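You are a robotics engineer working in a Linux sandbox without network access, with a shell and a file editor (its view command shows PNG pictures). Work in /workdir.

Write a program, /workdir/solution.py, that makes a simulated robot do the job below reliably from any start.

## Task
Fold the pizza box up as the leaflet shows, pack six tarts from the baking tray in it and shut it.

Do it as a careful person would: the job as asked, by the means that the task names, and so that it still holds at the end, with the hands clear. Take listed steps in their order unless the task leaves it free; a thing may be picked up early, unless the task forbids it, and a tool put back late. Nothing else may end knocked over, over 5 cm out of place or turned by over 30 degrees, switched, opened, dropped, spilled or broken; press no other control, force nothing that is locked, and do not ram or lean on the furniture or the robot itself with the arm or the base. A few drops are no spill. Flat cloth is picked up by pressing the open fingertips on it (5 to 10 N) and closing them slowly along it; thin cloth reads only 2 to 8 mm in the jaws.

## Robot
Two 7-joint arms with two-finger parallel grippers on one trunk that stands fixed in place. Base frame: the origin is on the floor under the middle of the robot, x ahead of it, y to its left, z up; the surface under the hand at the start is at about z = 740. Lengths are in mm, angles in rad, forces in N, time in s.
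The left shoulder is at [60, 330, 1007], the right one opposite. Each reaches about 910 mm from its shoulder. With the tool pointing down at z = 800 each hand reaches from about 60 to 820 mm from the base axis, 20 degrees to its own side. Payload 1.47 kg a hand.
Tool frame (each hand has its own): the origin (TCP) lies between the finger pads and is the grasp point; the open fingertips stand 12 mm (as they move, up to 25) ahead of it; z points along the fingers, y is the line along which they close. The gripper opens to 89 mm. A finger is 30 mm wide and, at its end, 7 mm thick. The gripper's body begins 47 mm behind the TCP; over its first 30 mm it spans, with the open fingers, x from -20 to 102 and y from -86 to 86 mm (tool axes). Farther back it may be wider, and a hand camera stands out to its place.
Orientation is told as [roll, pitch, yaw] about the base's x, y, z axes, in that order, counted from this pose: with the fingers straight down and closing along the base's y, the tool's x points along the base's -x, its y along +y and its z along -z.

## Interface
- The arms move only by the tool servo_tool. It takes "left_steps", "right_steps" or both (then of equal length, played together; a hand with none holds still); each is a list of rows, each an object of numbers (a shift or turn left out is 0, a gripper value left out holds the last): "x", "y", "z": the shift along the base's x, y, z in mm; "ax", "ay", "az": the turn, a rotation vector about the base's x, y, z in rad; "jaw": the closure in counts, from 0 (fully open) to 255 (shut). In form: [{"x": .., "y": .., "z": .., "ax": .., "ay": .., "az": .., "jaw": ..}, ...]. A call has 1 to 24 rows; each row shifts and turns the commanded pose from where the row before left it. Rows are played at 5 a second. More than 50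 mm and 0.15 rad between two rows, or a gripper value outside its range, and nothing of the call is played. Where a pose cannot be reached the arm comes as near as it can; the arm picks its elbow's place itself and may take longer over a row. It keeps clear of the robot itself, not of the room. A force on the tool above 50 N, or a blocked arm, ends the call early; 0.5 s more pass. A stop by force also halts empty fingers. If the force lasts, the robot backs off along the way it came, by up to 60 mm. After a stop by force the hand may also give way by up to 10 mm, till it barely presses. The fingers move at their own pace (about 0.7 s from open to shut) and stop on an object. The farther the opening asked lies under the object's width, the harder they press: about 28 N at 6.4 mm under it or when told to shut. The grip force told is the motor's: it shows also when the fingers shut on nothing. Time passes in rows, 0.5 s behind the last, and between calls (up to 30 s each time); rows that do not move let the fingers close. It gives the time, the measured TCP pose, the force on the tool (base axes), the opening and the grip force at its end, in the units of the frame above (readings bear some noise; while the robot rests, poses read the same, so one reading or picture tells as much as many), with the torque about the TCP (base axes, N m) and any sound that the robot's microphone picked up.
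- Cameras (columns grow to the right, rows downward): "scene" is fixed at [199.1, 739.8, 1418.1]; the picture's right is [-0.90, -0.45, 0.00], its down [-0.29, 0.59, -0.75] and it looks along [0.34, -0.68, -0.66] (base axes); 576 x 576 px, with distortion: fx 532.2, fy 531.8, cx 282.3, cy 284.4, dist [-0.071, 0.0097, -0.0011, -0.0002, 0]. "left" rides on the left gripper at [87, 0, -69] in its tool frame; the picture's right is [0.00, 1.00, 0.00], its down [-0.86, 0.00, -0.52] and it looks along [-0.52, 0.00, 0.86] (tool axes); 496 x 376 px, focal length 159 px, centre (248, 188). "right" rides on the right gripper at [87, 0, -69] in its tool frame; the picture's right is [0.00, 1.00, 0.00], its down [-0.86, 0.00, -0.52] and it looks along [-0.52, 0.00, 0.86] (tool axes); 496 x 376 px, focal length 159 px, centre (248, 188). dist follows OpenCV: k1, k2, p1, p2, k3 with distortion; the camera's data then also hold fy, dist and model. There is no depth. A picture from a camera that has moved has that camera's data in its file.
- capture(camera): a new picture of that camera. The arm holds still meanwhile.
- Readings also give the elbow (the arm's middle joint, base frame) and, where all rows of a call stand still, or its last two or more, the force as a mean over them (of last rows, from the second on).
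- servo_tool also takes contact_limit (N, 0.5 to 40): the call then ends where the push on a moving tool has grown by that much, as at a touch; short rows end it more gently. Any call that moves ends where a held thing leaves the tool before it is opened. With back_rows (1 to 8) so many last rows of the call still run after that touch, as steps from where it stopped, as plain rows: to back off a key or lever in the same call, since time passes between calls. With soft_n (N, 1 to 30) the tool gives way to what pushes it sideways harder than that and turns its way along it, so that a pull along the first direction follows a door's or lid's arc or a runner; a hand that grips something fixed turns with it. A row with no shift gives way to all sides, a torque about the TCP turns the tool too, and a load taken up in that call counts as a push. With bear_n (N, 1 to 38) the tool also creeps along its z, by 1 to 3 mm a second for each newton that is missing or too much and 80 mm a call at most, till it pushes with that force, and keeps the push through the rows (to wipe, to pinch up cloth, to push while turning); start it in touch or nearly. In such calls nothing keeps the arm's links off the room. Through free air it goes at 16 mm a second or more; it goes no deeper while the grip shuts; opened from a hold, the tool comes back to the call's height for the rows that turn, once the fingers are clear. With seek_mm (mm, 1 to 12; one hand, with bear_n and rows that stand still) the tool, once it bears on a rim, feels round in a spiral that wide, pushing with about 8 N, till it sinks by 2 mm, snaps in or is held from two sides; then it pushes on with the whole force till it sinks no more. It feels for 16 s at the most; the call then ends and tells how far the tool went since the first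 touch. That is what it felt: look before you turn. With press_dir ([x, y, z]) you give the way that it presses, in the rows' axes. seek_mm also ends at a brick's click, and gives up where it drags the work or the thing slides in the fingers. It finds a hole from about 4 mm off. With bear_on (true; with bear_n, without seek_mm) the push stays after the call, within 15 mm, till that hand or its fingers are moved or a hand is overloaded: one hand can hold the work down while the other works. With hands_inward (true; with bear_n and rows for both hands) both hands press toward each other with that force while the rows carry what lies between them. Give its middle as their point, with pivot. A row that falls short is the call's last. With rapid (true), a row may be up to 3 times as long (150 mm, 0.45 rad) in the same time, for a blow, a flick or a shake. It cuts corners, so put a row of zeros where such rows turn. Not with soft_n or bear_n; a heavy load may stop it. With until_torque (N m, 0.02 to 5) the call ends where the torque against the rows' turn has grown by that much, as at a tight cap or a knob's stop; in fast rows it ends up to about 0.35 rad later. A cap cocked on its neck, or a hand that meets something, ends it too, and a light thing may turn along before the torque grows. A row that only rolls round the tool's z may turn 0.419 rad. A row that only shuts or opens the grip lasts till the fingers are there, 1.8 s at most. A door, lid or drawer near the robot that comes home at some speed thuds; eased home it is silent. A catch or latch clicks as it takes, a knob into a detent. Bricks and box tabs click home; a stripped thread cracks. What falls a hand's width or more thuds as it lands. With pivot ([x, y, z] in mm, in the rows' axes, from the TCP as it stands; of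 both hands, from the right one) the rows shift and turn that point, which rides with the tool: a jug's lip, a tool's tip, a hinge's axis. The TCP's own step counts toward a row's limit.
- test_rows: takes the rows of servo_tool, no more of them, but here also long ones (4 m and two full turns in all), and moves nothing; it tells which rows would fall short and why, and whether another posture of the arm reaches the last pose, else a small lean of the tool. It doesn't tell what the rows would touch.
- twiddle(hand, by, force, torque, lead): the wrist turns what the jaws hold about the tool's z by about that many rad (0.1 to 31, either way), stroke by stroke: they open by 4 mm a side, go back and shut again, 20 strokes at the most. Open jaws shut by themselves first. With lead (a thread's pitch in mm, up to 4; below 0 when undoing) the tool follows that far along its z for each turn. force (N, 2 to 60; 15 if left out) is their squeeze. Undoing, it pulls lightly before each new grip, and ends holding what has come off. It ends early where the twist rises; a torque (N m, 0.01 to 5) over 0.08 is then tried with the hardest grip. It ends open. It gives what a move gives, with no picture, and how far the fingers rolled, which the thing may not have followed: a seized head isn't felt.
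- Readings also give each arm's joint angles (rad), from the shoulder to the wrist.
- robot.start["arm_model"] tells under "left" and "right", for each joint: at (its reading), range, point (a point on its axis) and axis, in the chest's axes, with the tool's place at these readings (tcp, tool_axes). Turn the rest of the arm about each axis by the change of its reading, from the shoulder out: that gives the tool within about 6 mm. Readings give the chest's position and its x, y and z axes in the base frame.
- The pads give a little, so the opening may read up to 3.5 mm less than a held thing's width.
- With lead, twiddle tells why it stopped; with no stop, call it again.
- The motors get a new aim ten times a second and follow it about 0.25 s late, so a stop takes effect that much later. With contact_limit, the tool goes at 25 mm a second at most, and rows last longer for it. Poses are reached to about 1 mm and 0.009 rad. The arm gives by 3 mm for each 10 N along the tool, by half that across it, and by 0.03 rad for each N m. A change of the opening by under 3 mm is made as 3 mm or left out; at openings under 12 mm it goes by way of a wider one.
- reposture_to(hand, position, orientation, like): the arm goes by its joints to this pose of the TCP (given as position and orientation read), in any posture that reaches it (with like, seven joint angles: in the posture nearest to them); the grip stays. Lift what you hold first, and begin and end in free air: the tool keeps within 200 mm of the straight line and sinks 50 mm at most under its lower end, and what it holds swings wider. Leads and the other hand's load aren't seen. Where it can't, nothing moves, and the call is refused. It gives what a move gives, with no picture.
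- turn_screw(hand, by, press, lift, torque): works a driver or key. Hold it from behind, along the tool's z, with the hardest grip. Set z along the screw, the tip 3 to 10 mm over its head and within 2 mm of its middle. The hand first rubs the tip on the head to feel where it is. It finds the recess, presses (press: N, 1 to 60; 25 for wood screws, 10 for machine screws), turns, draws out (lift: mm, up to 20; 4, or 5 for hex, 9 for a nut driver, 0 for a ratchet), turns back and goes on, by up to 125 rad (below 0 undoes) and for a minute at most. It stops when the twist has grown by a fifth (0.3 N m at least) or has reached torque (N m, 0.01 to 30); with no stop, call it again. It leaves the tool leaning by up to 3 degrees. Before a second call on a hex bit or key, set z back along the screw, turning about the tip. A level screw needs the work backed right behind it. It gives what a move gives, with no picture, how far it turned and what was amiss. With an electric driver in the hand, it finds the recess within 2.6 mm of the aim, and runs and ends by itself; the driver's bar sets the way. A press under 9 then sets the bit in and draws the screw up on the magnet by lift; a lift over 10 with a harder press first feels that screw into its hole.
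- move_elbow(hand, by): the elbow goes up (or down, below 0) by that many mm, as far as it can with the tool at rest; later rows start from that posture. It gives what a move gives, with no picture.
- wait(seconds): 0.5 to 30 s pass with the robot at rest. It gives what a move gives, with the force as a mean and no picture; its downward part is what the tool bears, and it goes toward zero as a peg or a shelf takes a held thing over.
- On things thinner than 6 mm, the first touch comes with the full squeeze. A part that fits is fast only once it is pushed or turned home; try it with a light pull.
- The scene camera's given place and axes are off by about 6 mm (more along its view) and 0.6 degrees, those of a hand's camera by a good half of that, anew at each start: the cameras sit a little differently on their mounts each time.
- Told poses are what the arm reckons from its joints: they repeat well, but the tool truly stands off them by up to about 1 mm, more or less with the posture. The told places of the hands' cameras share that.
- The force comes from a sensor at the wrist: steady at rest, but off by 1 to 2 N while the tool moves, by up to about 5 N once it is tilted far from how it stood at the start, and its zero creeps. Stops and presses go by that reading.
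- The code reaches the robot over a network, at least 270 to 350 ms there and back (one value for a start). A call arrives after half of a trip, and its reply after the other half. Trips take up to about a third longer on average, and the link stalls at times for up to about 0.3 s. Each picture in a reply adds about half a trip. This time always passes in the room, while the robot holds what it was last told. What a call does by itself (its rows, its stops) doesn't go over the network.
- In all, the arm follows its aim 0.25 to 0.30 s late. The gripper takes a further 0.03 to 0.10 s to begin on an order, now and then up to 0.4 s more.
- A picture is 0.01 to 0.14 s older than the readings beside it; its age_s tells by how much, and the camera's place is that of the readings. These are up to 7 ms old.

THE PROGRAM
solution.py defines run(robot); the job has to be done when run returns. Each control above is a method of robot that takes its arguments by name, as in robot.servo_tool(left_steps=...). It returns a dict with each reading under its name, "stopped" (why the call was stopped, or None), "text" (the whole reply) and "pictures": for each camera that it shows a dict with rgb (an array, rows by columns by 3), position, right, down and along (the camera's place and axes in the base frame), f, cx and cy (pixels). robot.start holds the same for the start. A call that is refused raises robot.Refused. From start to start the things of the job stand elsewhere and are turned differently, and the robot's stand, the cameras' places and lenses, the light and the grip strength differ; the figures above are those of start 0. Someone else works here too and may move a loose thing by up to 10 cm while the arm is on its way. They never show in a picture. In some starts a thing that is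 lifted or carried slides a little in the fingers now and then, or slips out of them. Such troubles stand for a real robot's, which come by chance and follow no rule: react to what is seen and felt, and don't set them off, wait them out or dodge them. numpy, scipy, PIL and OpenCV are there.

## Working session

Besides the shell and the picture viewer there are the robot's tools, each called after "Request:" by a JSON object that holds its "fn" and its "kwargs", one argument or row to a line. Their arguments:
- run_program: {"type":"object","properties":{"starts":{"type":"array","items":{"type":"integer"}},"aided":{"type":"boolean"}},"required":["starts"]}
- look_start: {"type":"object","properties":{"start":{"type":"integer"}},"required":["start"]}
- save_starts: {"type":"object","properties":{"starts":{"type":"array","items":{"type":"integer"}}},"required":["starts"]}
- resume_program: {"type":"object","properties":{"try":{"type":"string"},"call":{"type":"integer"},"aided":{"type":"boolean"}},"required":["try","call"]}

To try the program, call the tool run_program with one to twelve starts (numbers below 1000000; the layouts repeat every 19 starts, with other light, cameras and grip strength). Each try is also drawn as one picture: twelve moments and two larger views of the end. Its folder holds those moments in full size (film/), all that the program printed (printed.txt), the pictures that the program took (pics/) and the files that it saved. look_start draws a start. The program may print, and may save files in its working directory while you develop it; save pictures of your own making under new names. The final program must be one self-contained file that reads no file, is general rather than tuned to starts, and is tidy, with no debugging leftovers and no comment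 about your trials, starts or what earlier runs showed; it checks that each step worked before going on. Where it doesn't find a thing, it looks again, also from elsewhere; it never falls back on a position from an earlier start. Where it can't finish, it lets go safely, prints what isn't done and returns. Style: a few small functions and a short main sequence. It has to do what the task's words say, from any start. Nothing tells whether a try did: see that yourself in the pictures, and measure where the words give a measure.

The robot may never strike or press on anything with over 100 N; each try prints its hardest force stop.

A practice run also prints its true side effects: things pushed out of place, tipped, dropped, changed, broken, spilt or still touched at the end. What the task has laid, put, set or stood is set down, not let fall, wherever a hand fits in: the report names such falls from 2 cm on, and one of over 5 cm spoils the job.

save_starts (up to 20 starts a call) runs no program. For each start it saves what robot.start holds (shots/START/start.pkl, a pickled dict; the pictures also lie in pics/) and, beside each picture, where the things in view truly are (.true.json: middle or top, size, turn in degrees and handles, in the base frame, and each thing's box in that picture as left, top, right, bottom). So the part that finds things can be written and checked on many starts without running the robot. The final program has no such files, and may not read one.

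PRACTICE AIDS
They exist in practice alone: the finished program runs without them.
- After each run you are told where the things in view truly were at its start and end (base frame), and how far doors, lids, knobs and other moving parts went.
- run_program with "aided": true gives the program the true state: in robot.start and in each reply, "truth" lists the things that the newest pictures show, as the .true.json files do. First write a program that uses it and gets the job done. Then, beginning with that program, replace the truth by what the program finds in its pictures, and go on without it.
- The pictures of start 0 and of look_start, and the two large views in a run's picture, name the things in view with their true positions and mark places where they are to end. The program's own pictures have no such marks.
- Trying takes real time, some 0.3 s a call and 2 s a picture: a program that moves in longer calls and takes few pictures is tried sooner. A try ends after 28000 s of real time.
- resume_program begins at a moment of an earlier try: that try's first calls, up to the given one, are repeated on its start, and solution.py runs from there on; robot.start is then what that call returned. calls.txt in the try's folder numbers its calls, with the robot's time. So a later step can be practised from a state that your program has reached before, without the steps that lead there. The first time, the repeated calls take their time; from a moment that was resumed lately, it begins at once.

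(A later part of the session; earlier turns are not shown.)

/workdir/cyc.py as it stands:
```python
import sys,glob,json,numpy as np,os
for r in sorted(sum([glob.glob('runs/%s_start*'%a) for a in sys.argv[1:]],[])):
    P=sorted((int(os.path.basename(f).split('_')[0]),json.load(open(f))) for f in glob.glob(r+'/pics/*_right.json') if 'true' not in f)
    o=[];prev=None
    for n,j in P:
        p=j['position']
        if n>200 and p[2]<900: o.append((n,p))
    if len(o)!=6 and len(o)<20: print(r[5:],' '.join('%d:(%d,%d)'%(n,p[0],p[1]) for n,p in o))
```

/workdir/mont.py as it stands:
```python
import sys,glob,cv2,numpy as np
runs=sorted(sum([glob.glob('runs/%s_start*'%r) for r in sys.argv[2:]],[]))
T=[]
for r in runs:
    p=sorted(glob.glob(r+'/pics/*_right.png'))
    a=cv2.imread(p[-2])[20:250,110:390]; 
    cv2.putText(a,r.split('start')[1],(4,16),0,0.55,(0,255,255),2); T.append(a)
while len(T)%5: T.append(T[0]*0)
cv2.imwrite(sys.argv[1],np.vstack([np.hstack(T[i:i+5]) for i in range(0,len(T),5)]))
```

Request:
{"fn": "run_program", "kwargs": {
  "starts": [240024,240025,240026,240027,240028,240029]
}}

```text
start 240024: the program ran to its end; ended at 922 s after 409 calls; force stops 0; side effects: none; picture: runs/126_start240024/film.png
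truly, at the start (base frame, mm): pizza box middle [528.0, 144.0, 741.0], turned -20.0 degrees; tart middle [676.0, -207.0, 754.0], turned 18.0 degrees; pizza box inside top [529.0, 146.0, 743.0], turned -20.0 degrees; tart middle [588.0, -128.0, 754.0], turned -153.0 degrees; tart middle [592.0, -211.0, 754.0], turned -96.0 degrees; tart middle [504.0, -132.0, 754.0], turned 93.0 degrees; tart middle [672.0, -125.0, 754.0], turned -39.0 degrees; tart middle [508.0, -215.0, 754.0], turned 150.0 degrees; pizza box front wall middle [486.0, 27.0, 741.0], turned to -0.0 degrees (shut 90.0, open 0.0); pizza box wall top middle [477.0, 3.0, 741.0], turned to 0.0 degrees (shut 90.0, open 0.0); pizza box inner wall middle [469.0, -21.0, 741.0], turned to 0.0 degrees (shut 90.0, open 0.0); pizza box left side middle [416.0, 185.0, 741.0], turned to 0.0 degrees (shut 90.0, open 0.0); pizza box left front ear middle [373.0, 65.0, 741.0], turned to -0.0 degrees (shut 90.0, open 0.0); pizza box right side middle [640.0, 103.0, 741.0], turned to 0.0 degrees (shut 90.0, open 0.0); pizza box right front ear middle [597.0, -16.0, 741.0], turned to -0.0 degrees (shut 90.0, open 0.0); pizza box back wall middle [571.0, 261.0, 741.0], turned to -0.0 degrees (shut 90.0, open 0.0)
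truly, at the end (base frame, mm): pizza box middle [437.0, 57.0, 741.0], turned 0.0 degrees; tart middle [492.0, 107.0, 753.0], turned 93.0 degrees; pizza box inside top [437.0, 59.0, 743.0], turned 0.0 degrees; tart middle [382.0, 108.0, 753.0], turned 150.0 degrees; pizza box wall top middle [437.0, -41.0, 786.0], turned to 92.4 degrees (shut 90.0, open 0.0); pizza box front wall middle [437.0, -45.0, 764.0], turned to 89.4 degrees (shut 90.0, open 0.0); pizza box inner wall middle [437.0, -38.0, 764.0], turned to 86.7 degrees (shut 90.0, open 0.0); pizza box lid flap middle [437.0, -33.0, 762.0], turned to 85.0 degrees (shut 90.0, open 0.0); pizza box lid middle [437.0, 64.0, 783.0], turned to 94.6 degrees (shut 90.0, open 0.0); pizza box right front ear middle [505.0, -41.0, 764.0], turned to 89.6 degrees (shut 90.0, open 0.0); pizza box left lid wing middle [345.0, 62.0, 765.0], turned to 87.7 degrees (shut 90.0, open 0.0); pizza box left side middle [341.0, 57.0, 764.0], turned to 90.0 degrees (shut 90.0, open 0.0); pizza box right lid wing middle [530.0, 62.0, 765.0], turned to 87.7 degrees (shut 90.0, open 0.0); pizza box right side middle [534.0, 57.0, 764.0], turned to 90.0 degrees (shut 90.0, open 0.0); pizza box left back ear middle [366.0, 156.0, 764.0], turned to 89.4 degrees (shut 90.0, open 0.0); pizza box back wall middle [437.0, 160.0, 764.0], turned to 87.3 degrees (shut 90.0, open 0.0)
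truly, parts that move: pizza box front wall turns from 90 (shut) to 0 (open) degrees: -0 at the start, -0 to 90.7 on the way, 89.4 at the end; pizza box wall top turns from 90 (shut) to 0 (open) degrees: 0 at the start, 0 to 98.5 on the way, 92.4 at the end; pizza box inner wall turns from 90 (shut) to 0 (open) degrees: 0 at the start, 0 to 109.8 on the way, 86.7 at the end; pizza box left side turns from 90 (shut) to 0 (open) degrees: 0 at the start, -0.1 to 151.7 on the way, 90 at the end; pizza box left front ear turns from 90 (shut) to 0 (open) degrees: -0 at the start, -49 to 150.5 on the way, 89.6 at the end; pizza box right side turns from 90 (shut) to 0 (open) degrees: 0 at the start, 0 to 158.5 on the way, 90 at the end; pizza box right front ear turns from 90 (shut) to 0 (open) degrees: -0 at the start, -71.7 to 152.4 on the way, 89.6 at the end; pizza box back wall turns from 90 (shut) to 0 (open) degrees: -0 at the start, -2.4 to 90.5 on the way, 87.3 at the end
The box is folded, packed with six tarts and shut.

start 240025: the program ran to its end; ended at 958 s after 434 calls; force stops 0; side effects: none; picture: runs/126_start240025/film.png
truly, at the start (base frame, mm): pizza box middle [575.0, 205.0, 741.0], turned -23.0 degrees; tart middle [581.0, -73.0, 754.0], turned -154.0 degrees; pizza box inside top [576.0, 207.0, 743.0], turned -23.0 degrees; tart middle [583.0, -156.0, 754.0], turned -97.0 degrees; tart middle [499.0, -159.0, 754.0], turned 149.0 degrees; tart middle [667.0, -154.0, 754.0], turned 17.0 degrees; tart middle [665.0, -71.0, 754.0], turned -40.0 degrees; tart middle [497.0, -76.0, 754.0], turned 92.0 degrees; pizza box left front ear middle [416.0, 136.0, 741.0], turned to -0.0 degrees (shut 90.0, open 0.0);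 pizza box left side middle [466.0, 252.0, 741.0], turned to 0.0 degrees (shut 90.0, open 0.0); pizza box front wall middle [526.0, 91.0, 741.0], turned to -0.0 degrees (shut 90.0, open 0.0); pizza box wall top middle [516.0, 67.0, 741.0], turned to 0.0 degrees (shut 90.0, open 0.0); pizza box inner wall middle [506.0, 44.0, 741.0], turned to 0.0 degrees (shut 90.0, open 0.0); pizza box left back ear middle [515.0, 366.0, 741.0], turned to 0.0 degrees (shut 90.0, open 0.0); rinse arm middle [605.0, -310.0, 762.0], turned 0.0 degrees; baking tray middle [582.0, -115.0, 744.0], turned 92.0 degrees
truly, at the end (base frame, mm): pizza box middle [440.0, 119.0, 741.0], turned 0.0 degrees; tart middle [497.0, 169.0, 753.0], turned 149.0 degrees; pizza box inside top [440.0, 121.0, 743.0], turned 0.0 degrees; tart middle [385.0, 170.0, 753.0], turned 93.0 degrees; pizza box wall top middle [439.0, 21.0, 786.0], turned to 92.4 degrees (shut 90.0, open 0.0); pizza box front wall middle [439.0, 18.0, 764.0], turned to 89.4 degrees (shut 90.0, open 0.0); pizza box inner wall middle [439.0, 25.0, 764.0], turned to 86.7 degrees (shut 90.0, open 0.0); pizza box lid flap middle [439.0, 29.0, 762.0], turned to 85.0 degrees (shut 90.0, open 0.0); pizza box lid middle [440.0, 126.0, 783.0], turned to 94.6 degrees (shut 90.0, open 0.0); pizza box right front ear middle [507.0, 21.0, 764.0], turned to 89.6 degrees (shut 90.0, open 0.0); pizza box left lid wing middle [347.0, 124.0, 765.0], turned to 87.7 degrees (shut 90.0, open 0.0); pizza box left side middle [343.0, 120.0, 764.0], turned to 90.3 degrees (shut 90.0, open 0.0); pizza box right lid wing middle [532.0, 124.0, 765.0], turned to 87.7 degrees (shut 90.0, open 0.0); pizza box right side middle [536.0, 119.0, 764.0], turned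 to 90.0 degrees (shut 90.0, open 0.0); pizza box left back ear middle [369.0, 218.0, 764.0], turned to 89.4 degrees (shut 90.0, open 0.0); pizza box back wall middle [440.0, 222.0, 764.0], turned to 87.3 degrees (shut 90.0, open 0.0)
truly, parts that move: pizza box left front ear turns from 90 (shut) to 0 (open) degrees: -0 at the start, -47.4 to 151.5 on the way, 89.6 at the end; pizza box left side turns from 90 (shut) to 0 (open) degrees: 0 at the start, -0.1 to 151.2 on the way, 90.3 at the end; pizza box front wall turns from 90 (shut) to 0 (open) degrees: -0 at the start, -0 to 90.7 on the way, 89.4 at the end; pizza box wall top turns from 90 (shut) to 0 (open) degrees: 0 at the start, 0 to 98.5 on the way, 92.4 at the end; pizza box inner wall turns from 90 (shut) to 0 (open) degrees: 0 at the start, 0 to 109.1 on the way, 86.7 at the end; pizza box left back ear turns from 90 (shut) to 0 (open) degrees: 0 at the start, -47.4 to 152.1 on the way, 89.4 at the end; pizza box left lid wing turns from 90 (shut) to 0 (open) degrees: 0 at the start, -1.3 to 144 on the way, 87.7 at the end; pizza box lid turns from 90 (shut) to 0 (open) degrees: 0 at the start, -1.4 to 94.6 on the way, 94.6 at the end
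A tart has slipped out of the jaws; looking for it.
The box is folded, packed with six tarts and shut.

start 240026: the program ran to its end; ended at 939 s after 410 calls; force stops 0; side effects: none; picture: runs/126_start240026/film.png
truly, at the start (base frame, mm): pizza box middle [562.0, 315.0, 741.0], turned -16.0 degrees; tart middle [565.0, -17.0, 754.0], turned -160.0 degrees; pizza box inside top [563.0, 317.0, 743.0], turned -16.0 degrees; tart middle [482.0, -12.0, 754.0], turned 86.0 degrees; tart middle [560.0, -100.0, 754.0], turned -103.0 degrees; tart middle [644.0, -105.0, 754.0], turned 11.0 degrees; tart middle [649.0, -22.0, 754.0], turned -46.0 degrees; tart middle [476.0, -95.0, 754.0], turned 143.0 degrees; pizza box left front ear middle [413.0, 225.0, 741.0], turned to -0.0 degrees (shut 90.0, open 0.0); pizza box wall top middle [521.0, 170.0, 741.0], turned to 0.0 degrees (shut 90.0, open 0.0); pizza box front wall middle [528.0, 195.0, 741.0], turned to -0.0 degrees (shut 90.0, open 0.0); pizza box inner wall middle [515.0, 146.0, 741.0], turned to 0.0 degrees (shut 90.0, open 0.0); pizza box left side middle [447.0, 347.0, 741.0], turned to 0.0 degrees (shut 90.0, open 0.0); pizza box right front ear middle [642.0, 161.0, 741.0], turned to -0.0 degrees (shut 90.0, open 0.0); baking tray middle [563.0, -59.0, 744.0], turned 86.0 degrees; pizza box left back ear middle [481.0, 466.0, 741.0], turned to 0.0 degrees (shut 90.0, open 0.0)
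truly, at the end (base frame, mm): pizza box middle [437.0, 166.0, 741.0], turned 0.0 degrees; tart middle [495.0, 215.0, 753.0], turned 143.0 degrees; pizza box inside top [437.0, 167.0, 743.0], turned 0.0 degrees; tart middle [382.0, 215.0, 753.0], turned 86.0 degrees; tart middle [437.0, 119.0, 753.0], turned -45.0 degrees; pizza box wall top middle [437.0, 67.0, 786.0], turned to 92.2 degrees (shut 90.0, open 0.0); pizza box front wall middle [437.0, 64.0, 764.0], turned to 89.4 degrees (shut 90.0, open 0.0); pizza box inner wall middle [437.0, 71.0, 764.0], turned to 86.9 degrees (shut 90.0, open 0.0); pizza box lid flap middle [437.0, 76.0, 762.0], turned to 84.9 degrees (shut 90.0, open 0.0); pizza box lid middle [437.0, 173.0, 783.0], turned to 94.7 degrees (shut 90.0, open 0.0); pizza box left lid wing middle [345.0, 170.0, 765.0], turned to 87.6 degrees (shut 90.0, open 0.0); pizza box left side middle [341.0, 166.0, 764.0], turned to 89.9 degrees (shut 90.0, open 0.0); pizza box right lid wing middle [530.0, 170.0, 765.0], turned to 87.7 degrees (shut 90.0, open 0.0); pizza box right side middle [534.0, 166.0, 764.0], turned to 90.0 degrees (shut 90.0, open 0.0); pizza box left back ear middle [366.0, 264.0, 764.0], turned to 89.4 degrees (shut 90.0, open 0.0); pizza box back wall middle [437.0, 268.0, 764.0], turned to 87.3 degrees (shut 90.0, open 0.0)
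truly, parts that move: pizza box left front ear turns from 90 (shut) to 0 (open) degrees: -0 at the start, -56.9 to 149.7 on the way, 89.6 at the end; pizza box wall top turns from 90 (shut) to 0 (open) degrees: 0 at the start, 0 to 98.4 on the way, 92.2 at the end; pizza box front wall turns from 90 (shut) to 0 (open) degrees: -0 at the start, -0 to 90.7 on the way, 89.4 at the end; pizza box inner wall turns from 90 (shut) to 0 (open) degrees: 0 at the start, 0 to 109.7 on the way, 86.9 at the end; pizza box left side turns from 90 (shut) to 0 (open) degrees: 0 at the start, 0 to 153.9 on the way, 89.9 at the end; pizza box right front ear turns from 90 (shut) to 0 (open) degrees: -0 at the start, -72.5 to 153 on the way, 89.6 at the end; pizza box left back ear turns from 90 (shut) to 0 (open) degrees: 0 at the start, -56.9 to 150.4 on the way, 89.4 at the end; pizza box left lid wing turns from 90 (shut) to 0 (open) degrees: 0 at the start, -1.4 to 144.6 on the way, 87.6 at the end
The box is folded, packed with six tarts and shut.

start 240027: the program ran to its end; ended at 920 s after 416 calls; force stops 0; side effects: none; picture: runs/126_start240027/film.png
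truly, at the start (base frame, mm): pizza box middle [590.0, 131.0, 741.0], turned 0.0 degrees; tart middle [659.0, -205.0, 754.0], turned 14.0 degrees; pizza box inside top [590.0, 132.0, 743.0], turned 0.0 degrees; tart middle [661.0, -122.0, 754.0], turned -43.0 degrees; tart middle [493.0, -118.0, 754.0], turned 89.0 degrees; tart middle [577.0, -120.0, 754.0], turned -157.0 degrees; tart middle [491.0, -201.0, 754.0], turned 146.0 degrees; tart middle [575.0, -203.0, 754.0], turned -100.0 degrees; pizza box left side middle [471.0, 130.0, 741.0], turned to 0.0 degrees (shut 90.0, open 0.0); baking tray middle [576.0, -162.0, 744.0], turned 89.0 degrees; pizza box left front ear middle [472.0, 3.0, 741.0], turned to -0.0 degrees (shut 90.0, open 0.0); pizza box left back ear middle [471.0, 254.0, 741.0], turned to 0.0 degrees (shut 90.0, open 0.0); pizza box inner wall middle [591.0, -45.0, 741.0], turned to 0.0 degrees (shut 90.0, open 0.0); rinse arm middle [655.0, -360.0, 762.0], turned 0.0 degrees; pizza box wall top middle [591.0, -20.0, 741.0], turned to 0.0 degrees (shut 90.0, open 0.0); pizza box front wall middle [591.0, 6.0, 741.0], turned to -0.0 degrees (shut 90.0, open 0.0)
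truly, at the end (base frame, mm): pizza box middle [437.0, 62.0, 741.0], turned 0.0 degrees; tart middle [494.0, 111.0, 753.0], turned 146.0 degrees; pizza box inside top [437.0, 64.0, 743.0], turned 0.0 degrees; tart middle [381.0, 110.0, 753.0], turned 88.0 degrees; pizza box wall top middle [437.0, -37.0, 786.0], turned to 92.0 degrees (shut 90.0, open 0.0); pizza box front wall middle [437.0, -40.0, 764.0], turned to 89.4 degrees (shut 90.0, open 0.0); pizza box inner wall middle [437.0, -33.0, 764.0], turned to 87.1 degrees (shut 90.0, open 0.0); pizza box lid flap middle [437.0, -28.0, 762.0], turned to 85.0 degrees (shut 90.0, open 0.0); pizza box lid middle [437.0, 69.0, 783.0], turned to 94.7 degrees (shut 90.0, open 0.0); pizza box left lid wing middle [344.0, 67.0, 765.0], turned to 87.7 degrees (shut 90.0, open 0.0); pizza box left side middle [340.0, 62.0, 764.0], turned to 90.1 degrees (shut 90.0, open 0.0); pizza box right lid wing middle [529.0, 67.0, 765.0], turned to 87.7 degrees (shut 90.0, open 0.0); pizza box right side middle [533.0, 62.0, 764.0], turned to 90.0 degrees (shut 90.0, open 0.0); pizza box left back ear middle [366.0, 161.0, 764.0], turned to 89.4 degrees (shut 90.0, open 0.0); pizza box back wall middle [437.0, 165.0, 764.0], turned to 87.3 degrees (shut 90.0, open 0.0); pizza box right back ear middle [508.0, 160.0, 764.0], turned to 89.4 degrees (shut 90.0, open 0.0)
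truly, parts that move: pizza box left side turns from 90 (shut) to 0 (open) degrees: 0 at the start, 0 to 151.7 on the way, 90.1 at the end; pizza box left front ear turns from 90 (shut) to 0 (open) degrees: -0 at the start, -49 to 149.6 on the way, 89.6 at the end; pizza box left back ear turns from 90 (shut) to 0 (open) degrees: 0 at the start, -49 to 148.7 on the way, 89.4 at the end; pizza box inner wall turns from 90 (shut) to 0 (open) degrees: 0 at the start, 0 to 109.3 on the way, 87.1 at the end; pizza box wall top turns from 90 (shut) to 0 (open) degrees: 0 at the start, 0 to 98.5 on the way, 92 at the end; pizza box front wall turns from 90 (shut) to 0 (open) degrees: -0 at the start, -0 to 90.7 on the way, 89.4 at the end; pizza box left lid wing turns from 90 (shut) to 0 (open) degrees: 0 at the start, -0.9 to 144.3 on the way, 87.7 at the end; pizza box lid flap turns from 90 (shut) to 0 (open) degrees: 0 at the start, -1.9 to 114.1 on the way, 85 at the end
The box is folded, packed with six tarts and shut.

start 240028: the program ran to its end; ended at 965 s after 449 calls; force stops 0; side effects: none; picture: runs/126_start240028/film.png
truly, at the start (base frame, mm): pizza box middle [528.0, 202.0, 741.0], turned 25.0 degrees; tart middle [549.0, -77.0, 754.0], turned -155.0 degrees; pizza box inside top [527.0, 203.0, 743.0], turned 25.0 degrees; tart middle [551.0, -160.0, 754.0], turned -98.0 degrees; tart middle [467.0, -161.0, 754.0], turned 148.0 degrees; tart middle [635.0, -158.0, 754.0], turned 16.0 degrees; tart middle [465.0, -78.0, 754.0], turned 91.0 degrees; tart middle [633.0, -75.0, 754.0], turned -41.0 degrees; rinse arm middle [605.0, -310.0, 762.0], turned 0.0 degrees; wash arm middle [605.0, -385.0, 764.0], turned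 0.0 degrees; wash nozzle middle [495.0, -465.0, 764.0], turned -90.0 degrees; pizza box left side middle [420.0, 151.0, 741.0], turned to 0.0 degrees (shut 90.0, open 0.0); pizza box left back ear middle [367.0, 262.0, 741.0], turned to 0.0 degrees (shut 90.0, open 0.0); pizza box left front ear middle [475.0, 36.0, 741.0], turned to -0.0 degrees (shut 90.0, open 0.0); wash nozzle middle [495.0, -515.0, 764.0], turned -90.0 degrees; baking tray middle [550.0, -118.0, 744.0], turned 91.0 degrees
truly, at the end (base frame, mm): pizza box middle [437.0, 107.0, 741.0], turned -1.0 degrees; tart middle [493.0, 157.0, 753.0], turned 91.0 degrees; pizza box inside top [437.0, 108.0, 743.0], turned -1.0 degrees; tart middle [381.0, 157.0, 753.0], turned 148.0 degrees; pizza box wall top middle [436.0, 8.0, 786.0], turned to 92.0 degrees (shut 90.0, open 0.0); pizza box front wall middle [436.0, 5.0, 764.0], turned to 89.4 degrees (shut 90.0, open 0.0); pizza box inner wall middle [436.0, 12.0, 764.0], turned to 87.1 degrees (shut 90.0, open 0.0); pizza box lid flap middle [436.0, 17.0, 762.0], turned to 85.0 degrees (shut 90.0, open 0.0); pizza box lid middle [437.0, 114.0, 783.0], turned to 94.6 degrees (shut 90.0, open 0.0); pizza box right front ear middle [504.0, 8.0, 764.0], turned to 89.6 degrees (shut 90.0, open 0.0); pizza box left lid wing middle [345.0, 112.0, 765.0], turned to 87.7 degrees (shut 90.0, open 0.0); pizza box left side middle [341.0, 108.0, 764.0], turned to 90.2 degrees (shut 90.0, open 0.0); pizza box right lid wing middle [530.0, 110.0, 765.0], turned to 87.7 degrees (shut 90.0, open 0.0); pizza box right side middle [534.0, 106.0, 764.0], turned to 90.0 degrees (shut 90.0, open 0.0); pizza box left back ear middle [367.0, 206.0, 764.0], turned to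 89.4 degrees (shut 90.0, open 0.0); pizza box back wall middle [438.0, 209.0, 764.0], turned to 87.3 degrees (shut 90.0, open 0.0)
truly, parts that move: pizza box left side turns from 90 (shut) to 0 (open) degrees: 0 at the start, 0 to 152.4 on the way, 90.2 at the end; pizza box left back ear turns from 90 (shut) to 0 (open) degrees: 0 at the start, -51.4 to 150.7 on the way, 89.4 at the end; pizza box left front ear turns from 90 (shut) to 0 (open) degrees: -0 at the start, -51.4 to 151.3 on the way, 89.6 at the end; pizza box lid flap turns from 90 (shut) to 0 (open) degrees: 0 at the start, -1.2 to 115.1 on the way, 85 at the end; pizza box right lid wing turns from 90 (shut) to 0 (open) degrees: 0 at the start, -1.5 to 144.2 on the way, 87.7 at the end; pizza box lid turns from 90 (shut) to 0 (open) degrees: 0 at the start, -2.9 to 94.6 on the way, 94.6 at the end; pizza box left lid wing turns from 90 (shut) to 0 (open) degrees: 0 at the start, -0.6 to 144.7 on the way, 87.7 at the end; pizza box inner wall turns from 90 (shut) to 0 (open) degrees: 0 at the start, 0 to 109.5 on the way, 87.1 at the end
The box is folded, packed with six tarts and shut.

start 240029: the program ran to its end; ended at 924 s after 414 calls; force stops 0; side effects: none; picture: runs/126_start240029/film.png
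truly, at the start (base frame, mm): pizza box middle [503.0, 220.0, 741.0], turned 5.0 degrees; tart middle [573.0, -72.0, 754.0], turned -152.0 degrees; pizza box inside top [503.0, 222.0, 743.0], turned 5.0 degrees; tart middle [662.0, -150.0, 754.0], turned 19.0 degrees; tart middle [579.0, -155.0, 754.0], turned -95.0 degrees; tart middle [657.0, -67.0, 754.0], turned -38.0 degrees; tart middle [489.0, -78.0, 754.0], turned 94.0 degrees; tart middle [495.0, -161.0, 754.0], turned 151.0 degrees; rinse arm middle [605.0, -310.0, 762.0], turned 0.0 degrees; pizza box left side middle [384.0, 211.0, 741.0], turned to 0.0 degrees (shut 90.0, open 0.0); pizza box back wall middle [493.0, 344.0, 741.0], turned to -0.0 degrees (shut 90.0, open 0.0); pizza box front wall middle [513.0, 96.0, 741.0], turned to -0.0 degrees (shut 90.0, open 0.0); pizza box right side middle [622.0, 230.0, 741.0], turned to 0.0 degrees (shut 90.0, open 0.0); baking tray middle [576.0, -114.0, 744.0], turned 94.0 degrees; wash arm middle [605.0, -385.0, 764.0], turned 0.0 degrees; pizza box left back ear middle [375.0, 334.0, 741.0], turned to 0.0 degrees (shut 90.0, open 0.0)
truly, at the end (base frame, mm): pizza box middle [437.0, 115.0, 741.0], turned 0.0 degrees; tart middle [492.0, 160.0, 753.0], turned 98.0 degrees; pizza box inside top [437.0, 116.0, 743.0], turned 0.0 degrees; tart middle [380.0, 164.0, 753.0], turned 151.0 degrees; pizza box wall top middle [436.0, 16.0, 786.0], turned to 92.1 degrees (shut 90.0, open 0.0); pizza box front wall middle [436.0, 13.0, 764.0], turned to 89.4 degrees (shut 90.0, open 0.0); pizza box inner wall middle [436.0, 20.0, 764.0], turned to 87.0 degrees (shut 90.0, open 0.0); pizza box lid flap middle [436.0, 24.0, 762.0], turned to 85.0 degrees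 (shut 90.0, open 0.0); pizza box lid middle [437.0, 122.0, 783.0], turned to 94.6 degrees (shut 90.0, open 0.0); pizza box left lid wing middle [344.0, 119.0, 766.0], turned to 87.7 degrees (shut 90.0, open 0.0); pizza box left side middle [340.0, 115.0, 764.0], turned to 90.2 degrees (shut 90.0, open 0.0); pizza box right lid wing middle [529.0, 119.0, 766.0], turned to 87.7 degrees (shut 90.0, open 0.0); pizza box right side middle [533.0, 114.0, 764.0], turned to 90.1 degrees (shut 90.0, open 0.0); pizza box left back ear middle [366.0, 213.0, 764.0], turned to 89.4 degrees (shut 90.0, open 0.0); pizza box back wall middle [437.0, 217.0, 764.0], turned to 87.3 degrees (shut 90.0, open 0.0); pizza box right back ear middle [508.0, 213.0, 764.0], turned to 89.4 degrees (shut 90.0, open 0.0)
truly, parts that move: pizza box left side turns from 90 (shut) to 0 (open) degrees: 0 at the start, 0 to 151.3 on the way, 90.2 at the end; pizza box back wall turns from 90 (shut) to 0 (open) degrees: -0 at the start, -2.4 to 90.6 on the way, 87.3 at the end; pizza box front wall turns from 90 (shut) to 0 (open) degrees: -0 at the start, -0 to 90.7 on the way, 89.4 at the end; pizza box right side turns from 90 (shut) to 0 (open) degrees: 0 at the start, 0 to 159.4 on the way, 90.1 at the end; pizza box left back ear turns from 90 (shut) to 0 (open) degrees: 0 at the start, -47.7 to 151.2 on the way, 89.4 at the end; pizza box lid flap turns from 90 (shut) to 0 (open) degrees: 0 at the start, -0.9 to 114.1 on the way, 85 at the end; pizza box lid turns from 90 (shut) to 0 (open) degrees: 0 at the start, -2.8 to 94.6 on the way, 94.6 at the end; pizza box left lid wing turns from 90 (shut) to 0 (open) degrees: 0 at the start, -0.5 to 144.6 on the way, 87.7 at the end
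The box is folded, packed with six tarts and shut.
```

```bash
cd /workdir && python3 mont.py m126.png 126; python3 cyc.py 126
```

```text
126_start240025 298:(585,-157) 321:(583,-75) 346:(583,-75) 369:(666,-72) 392:(669,-156) 421:(751,-70) 446:(753,-154)
126_start240028 333:(552,-77) 356:(554,-161) 380:(637,-77) 393:(582,-84) 416:(639,-160) 439:(721,-75) 463:(723,-159)
```

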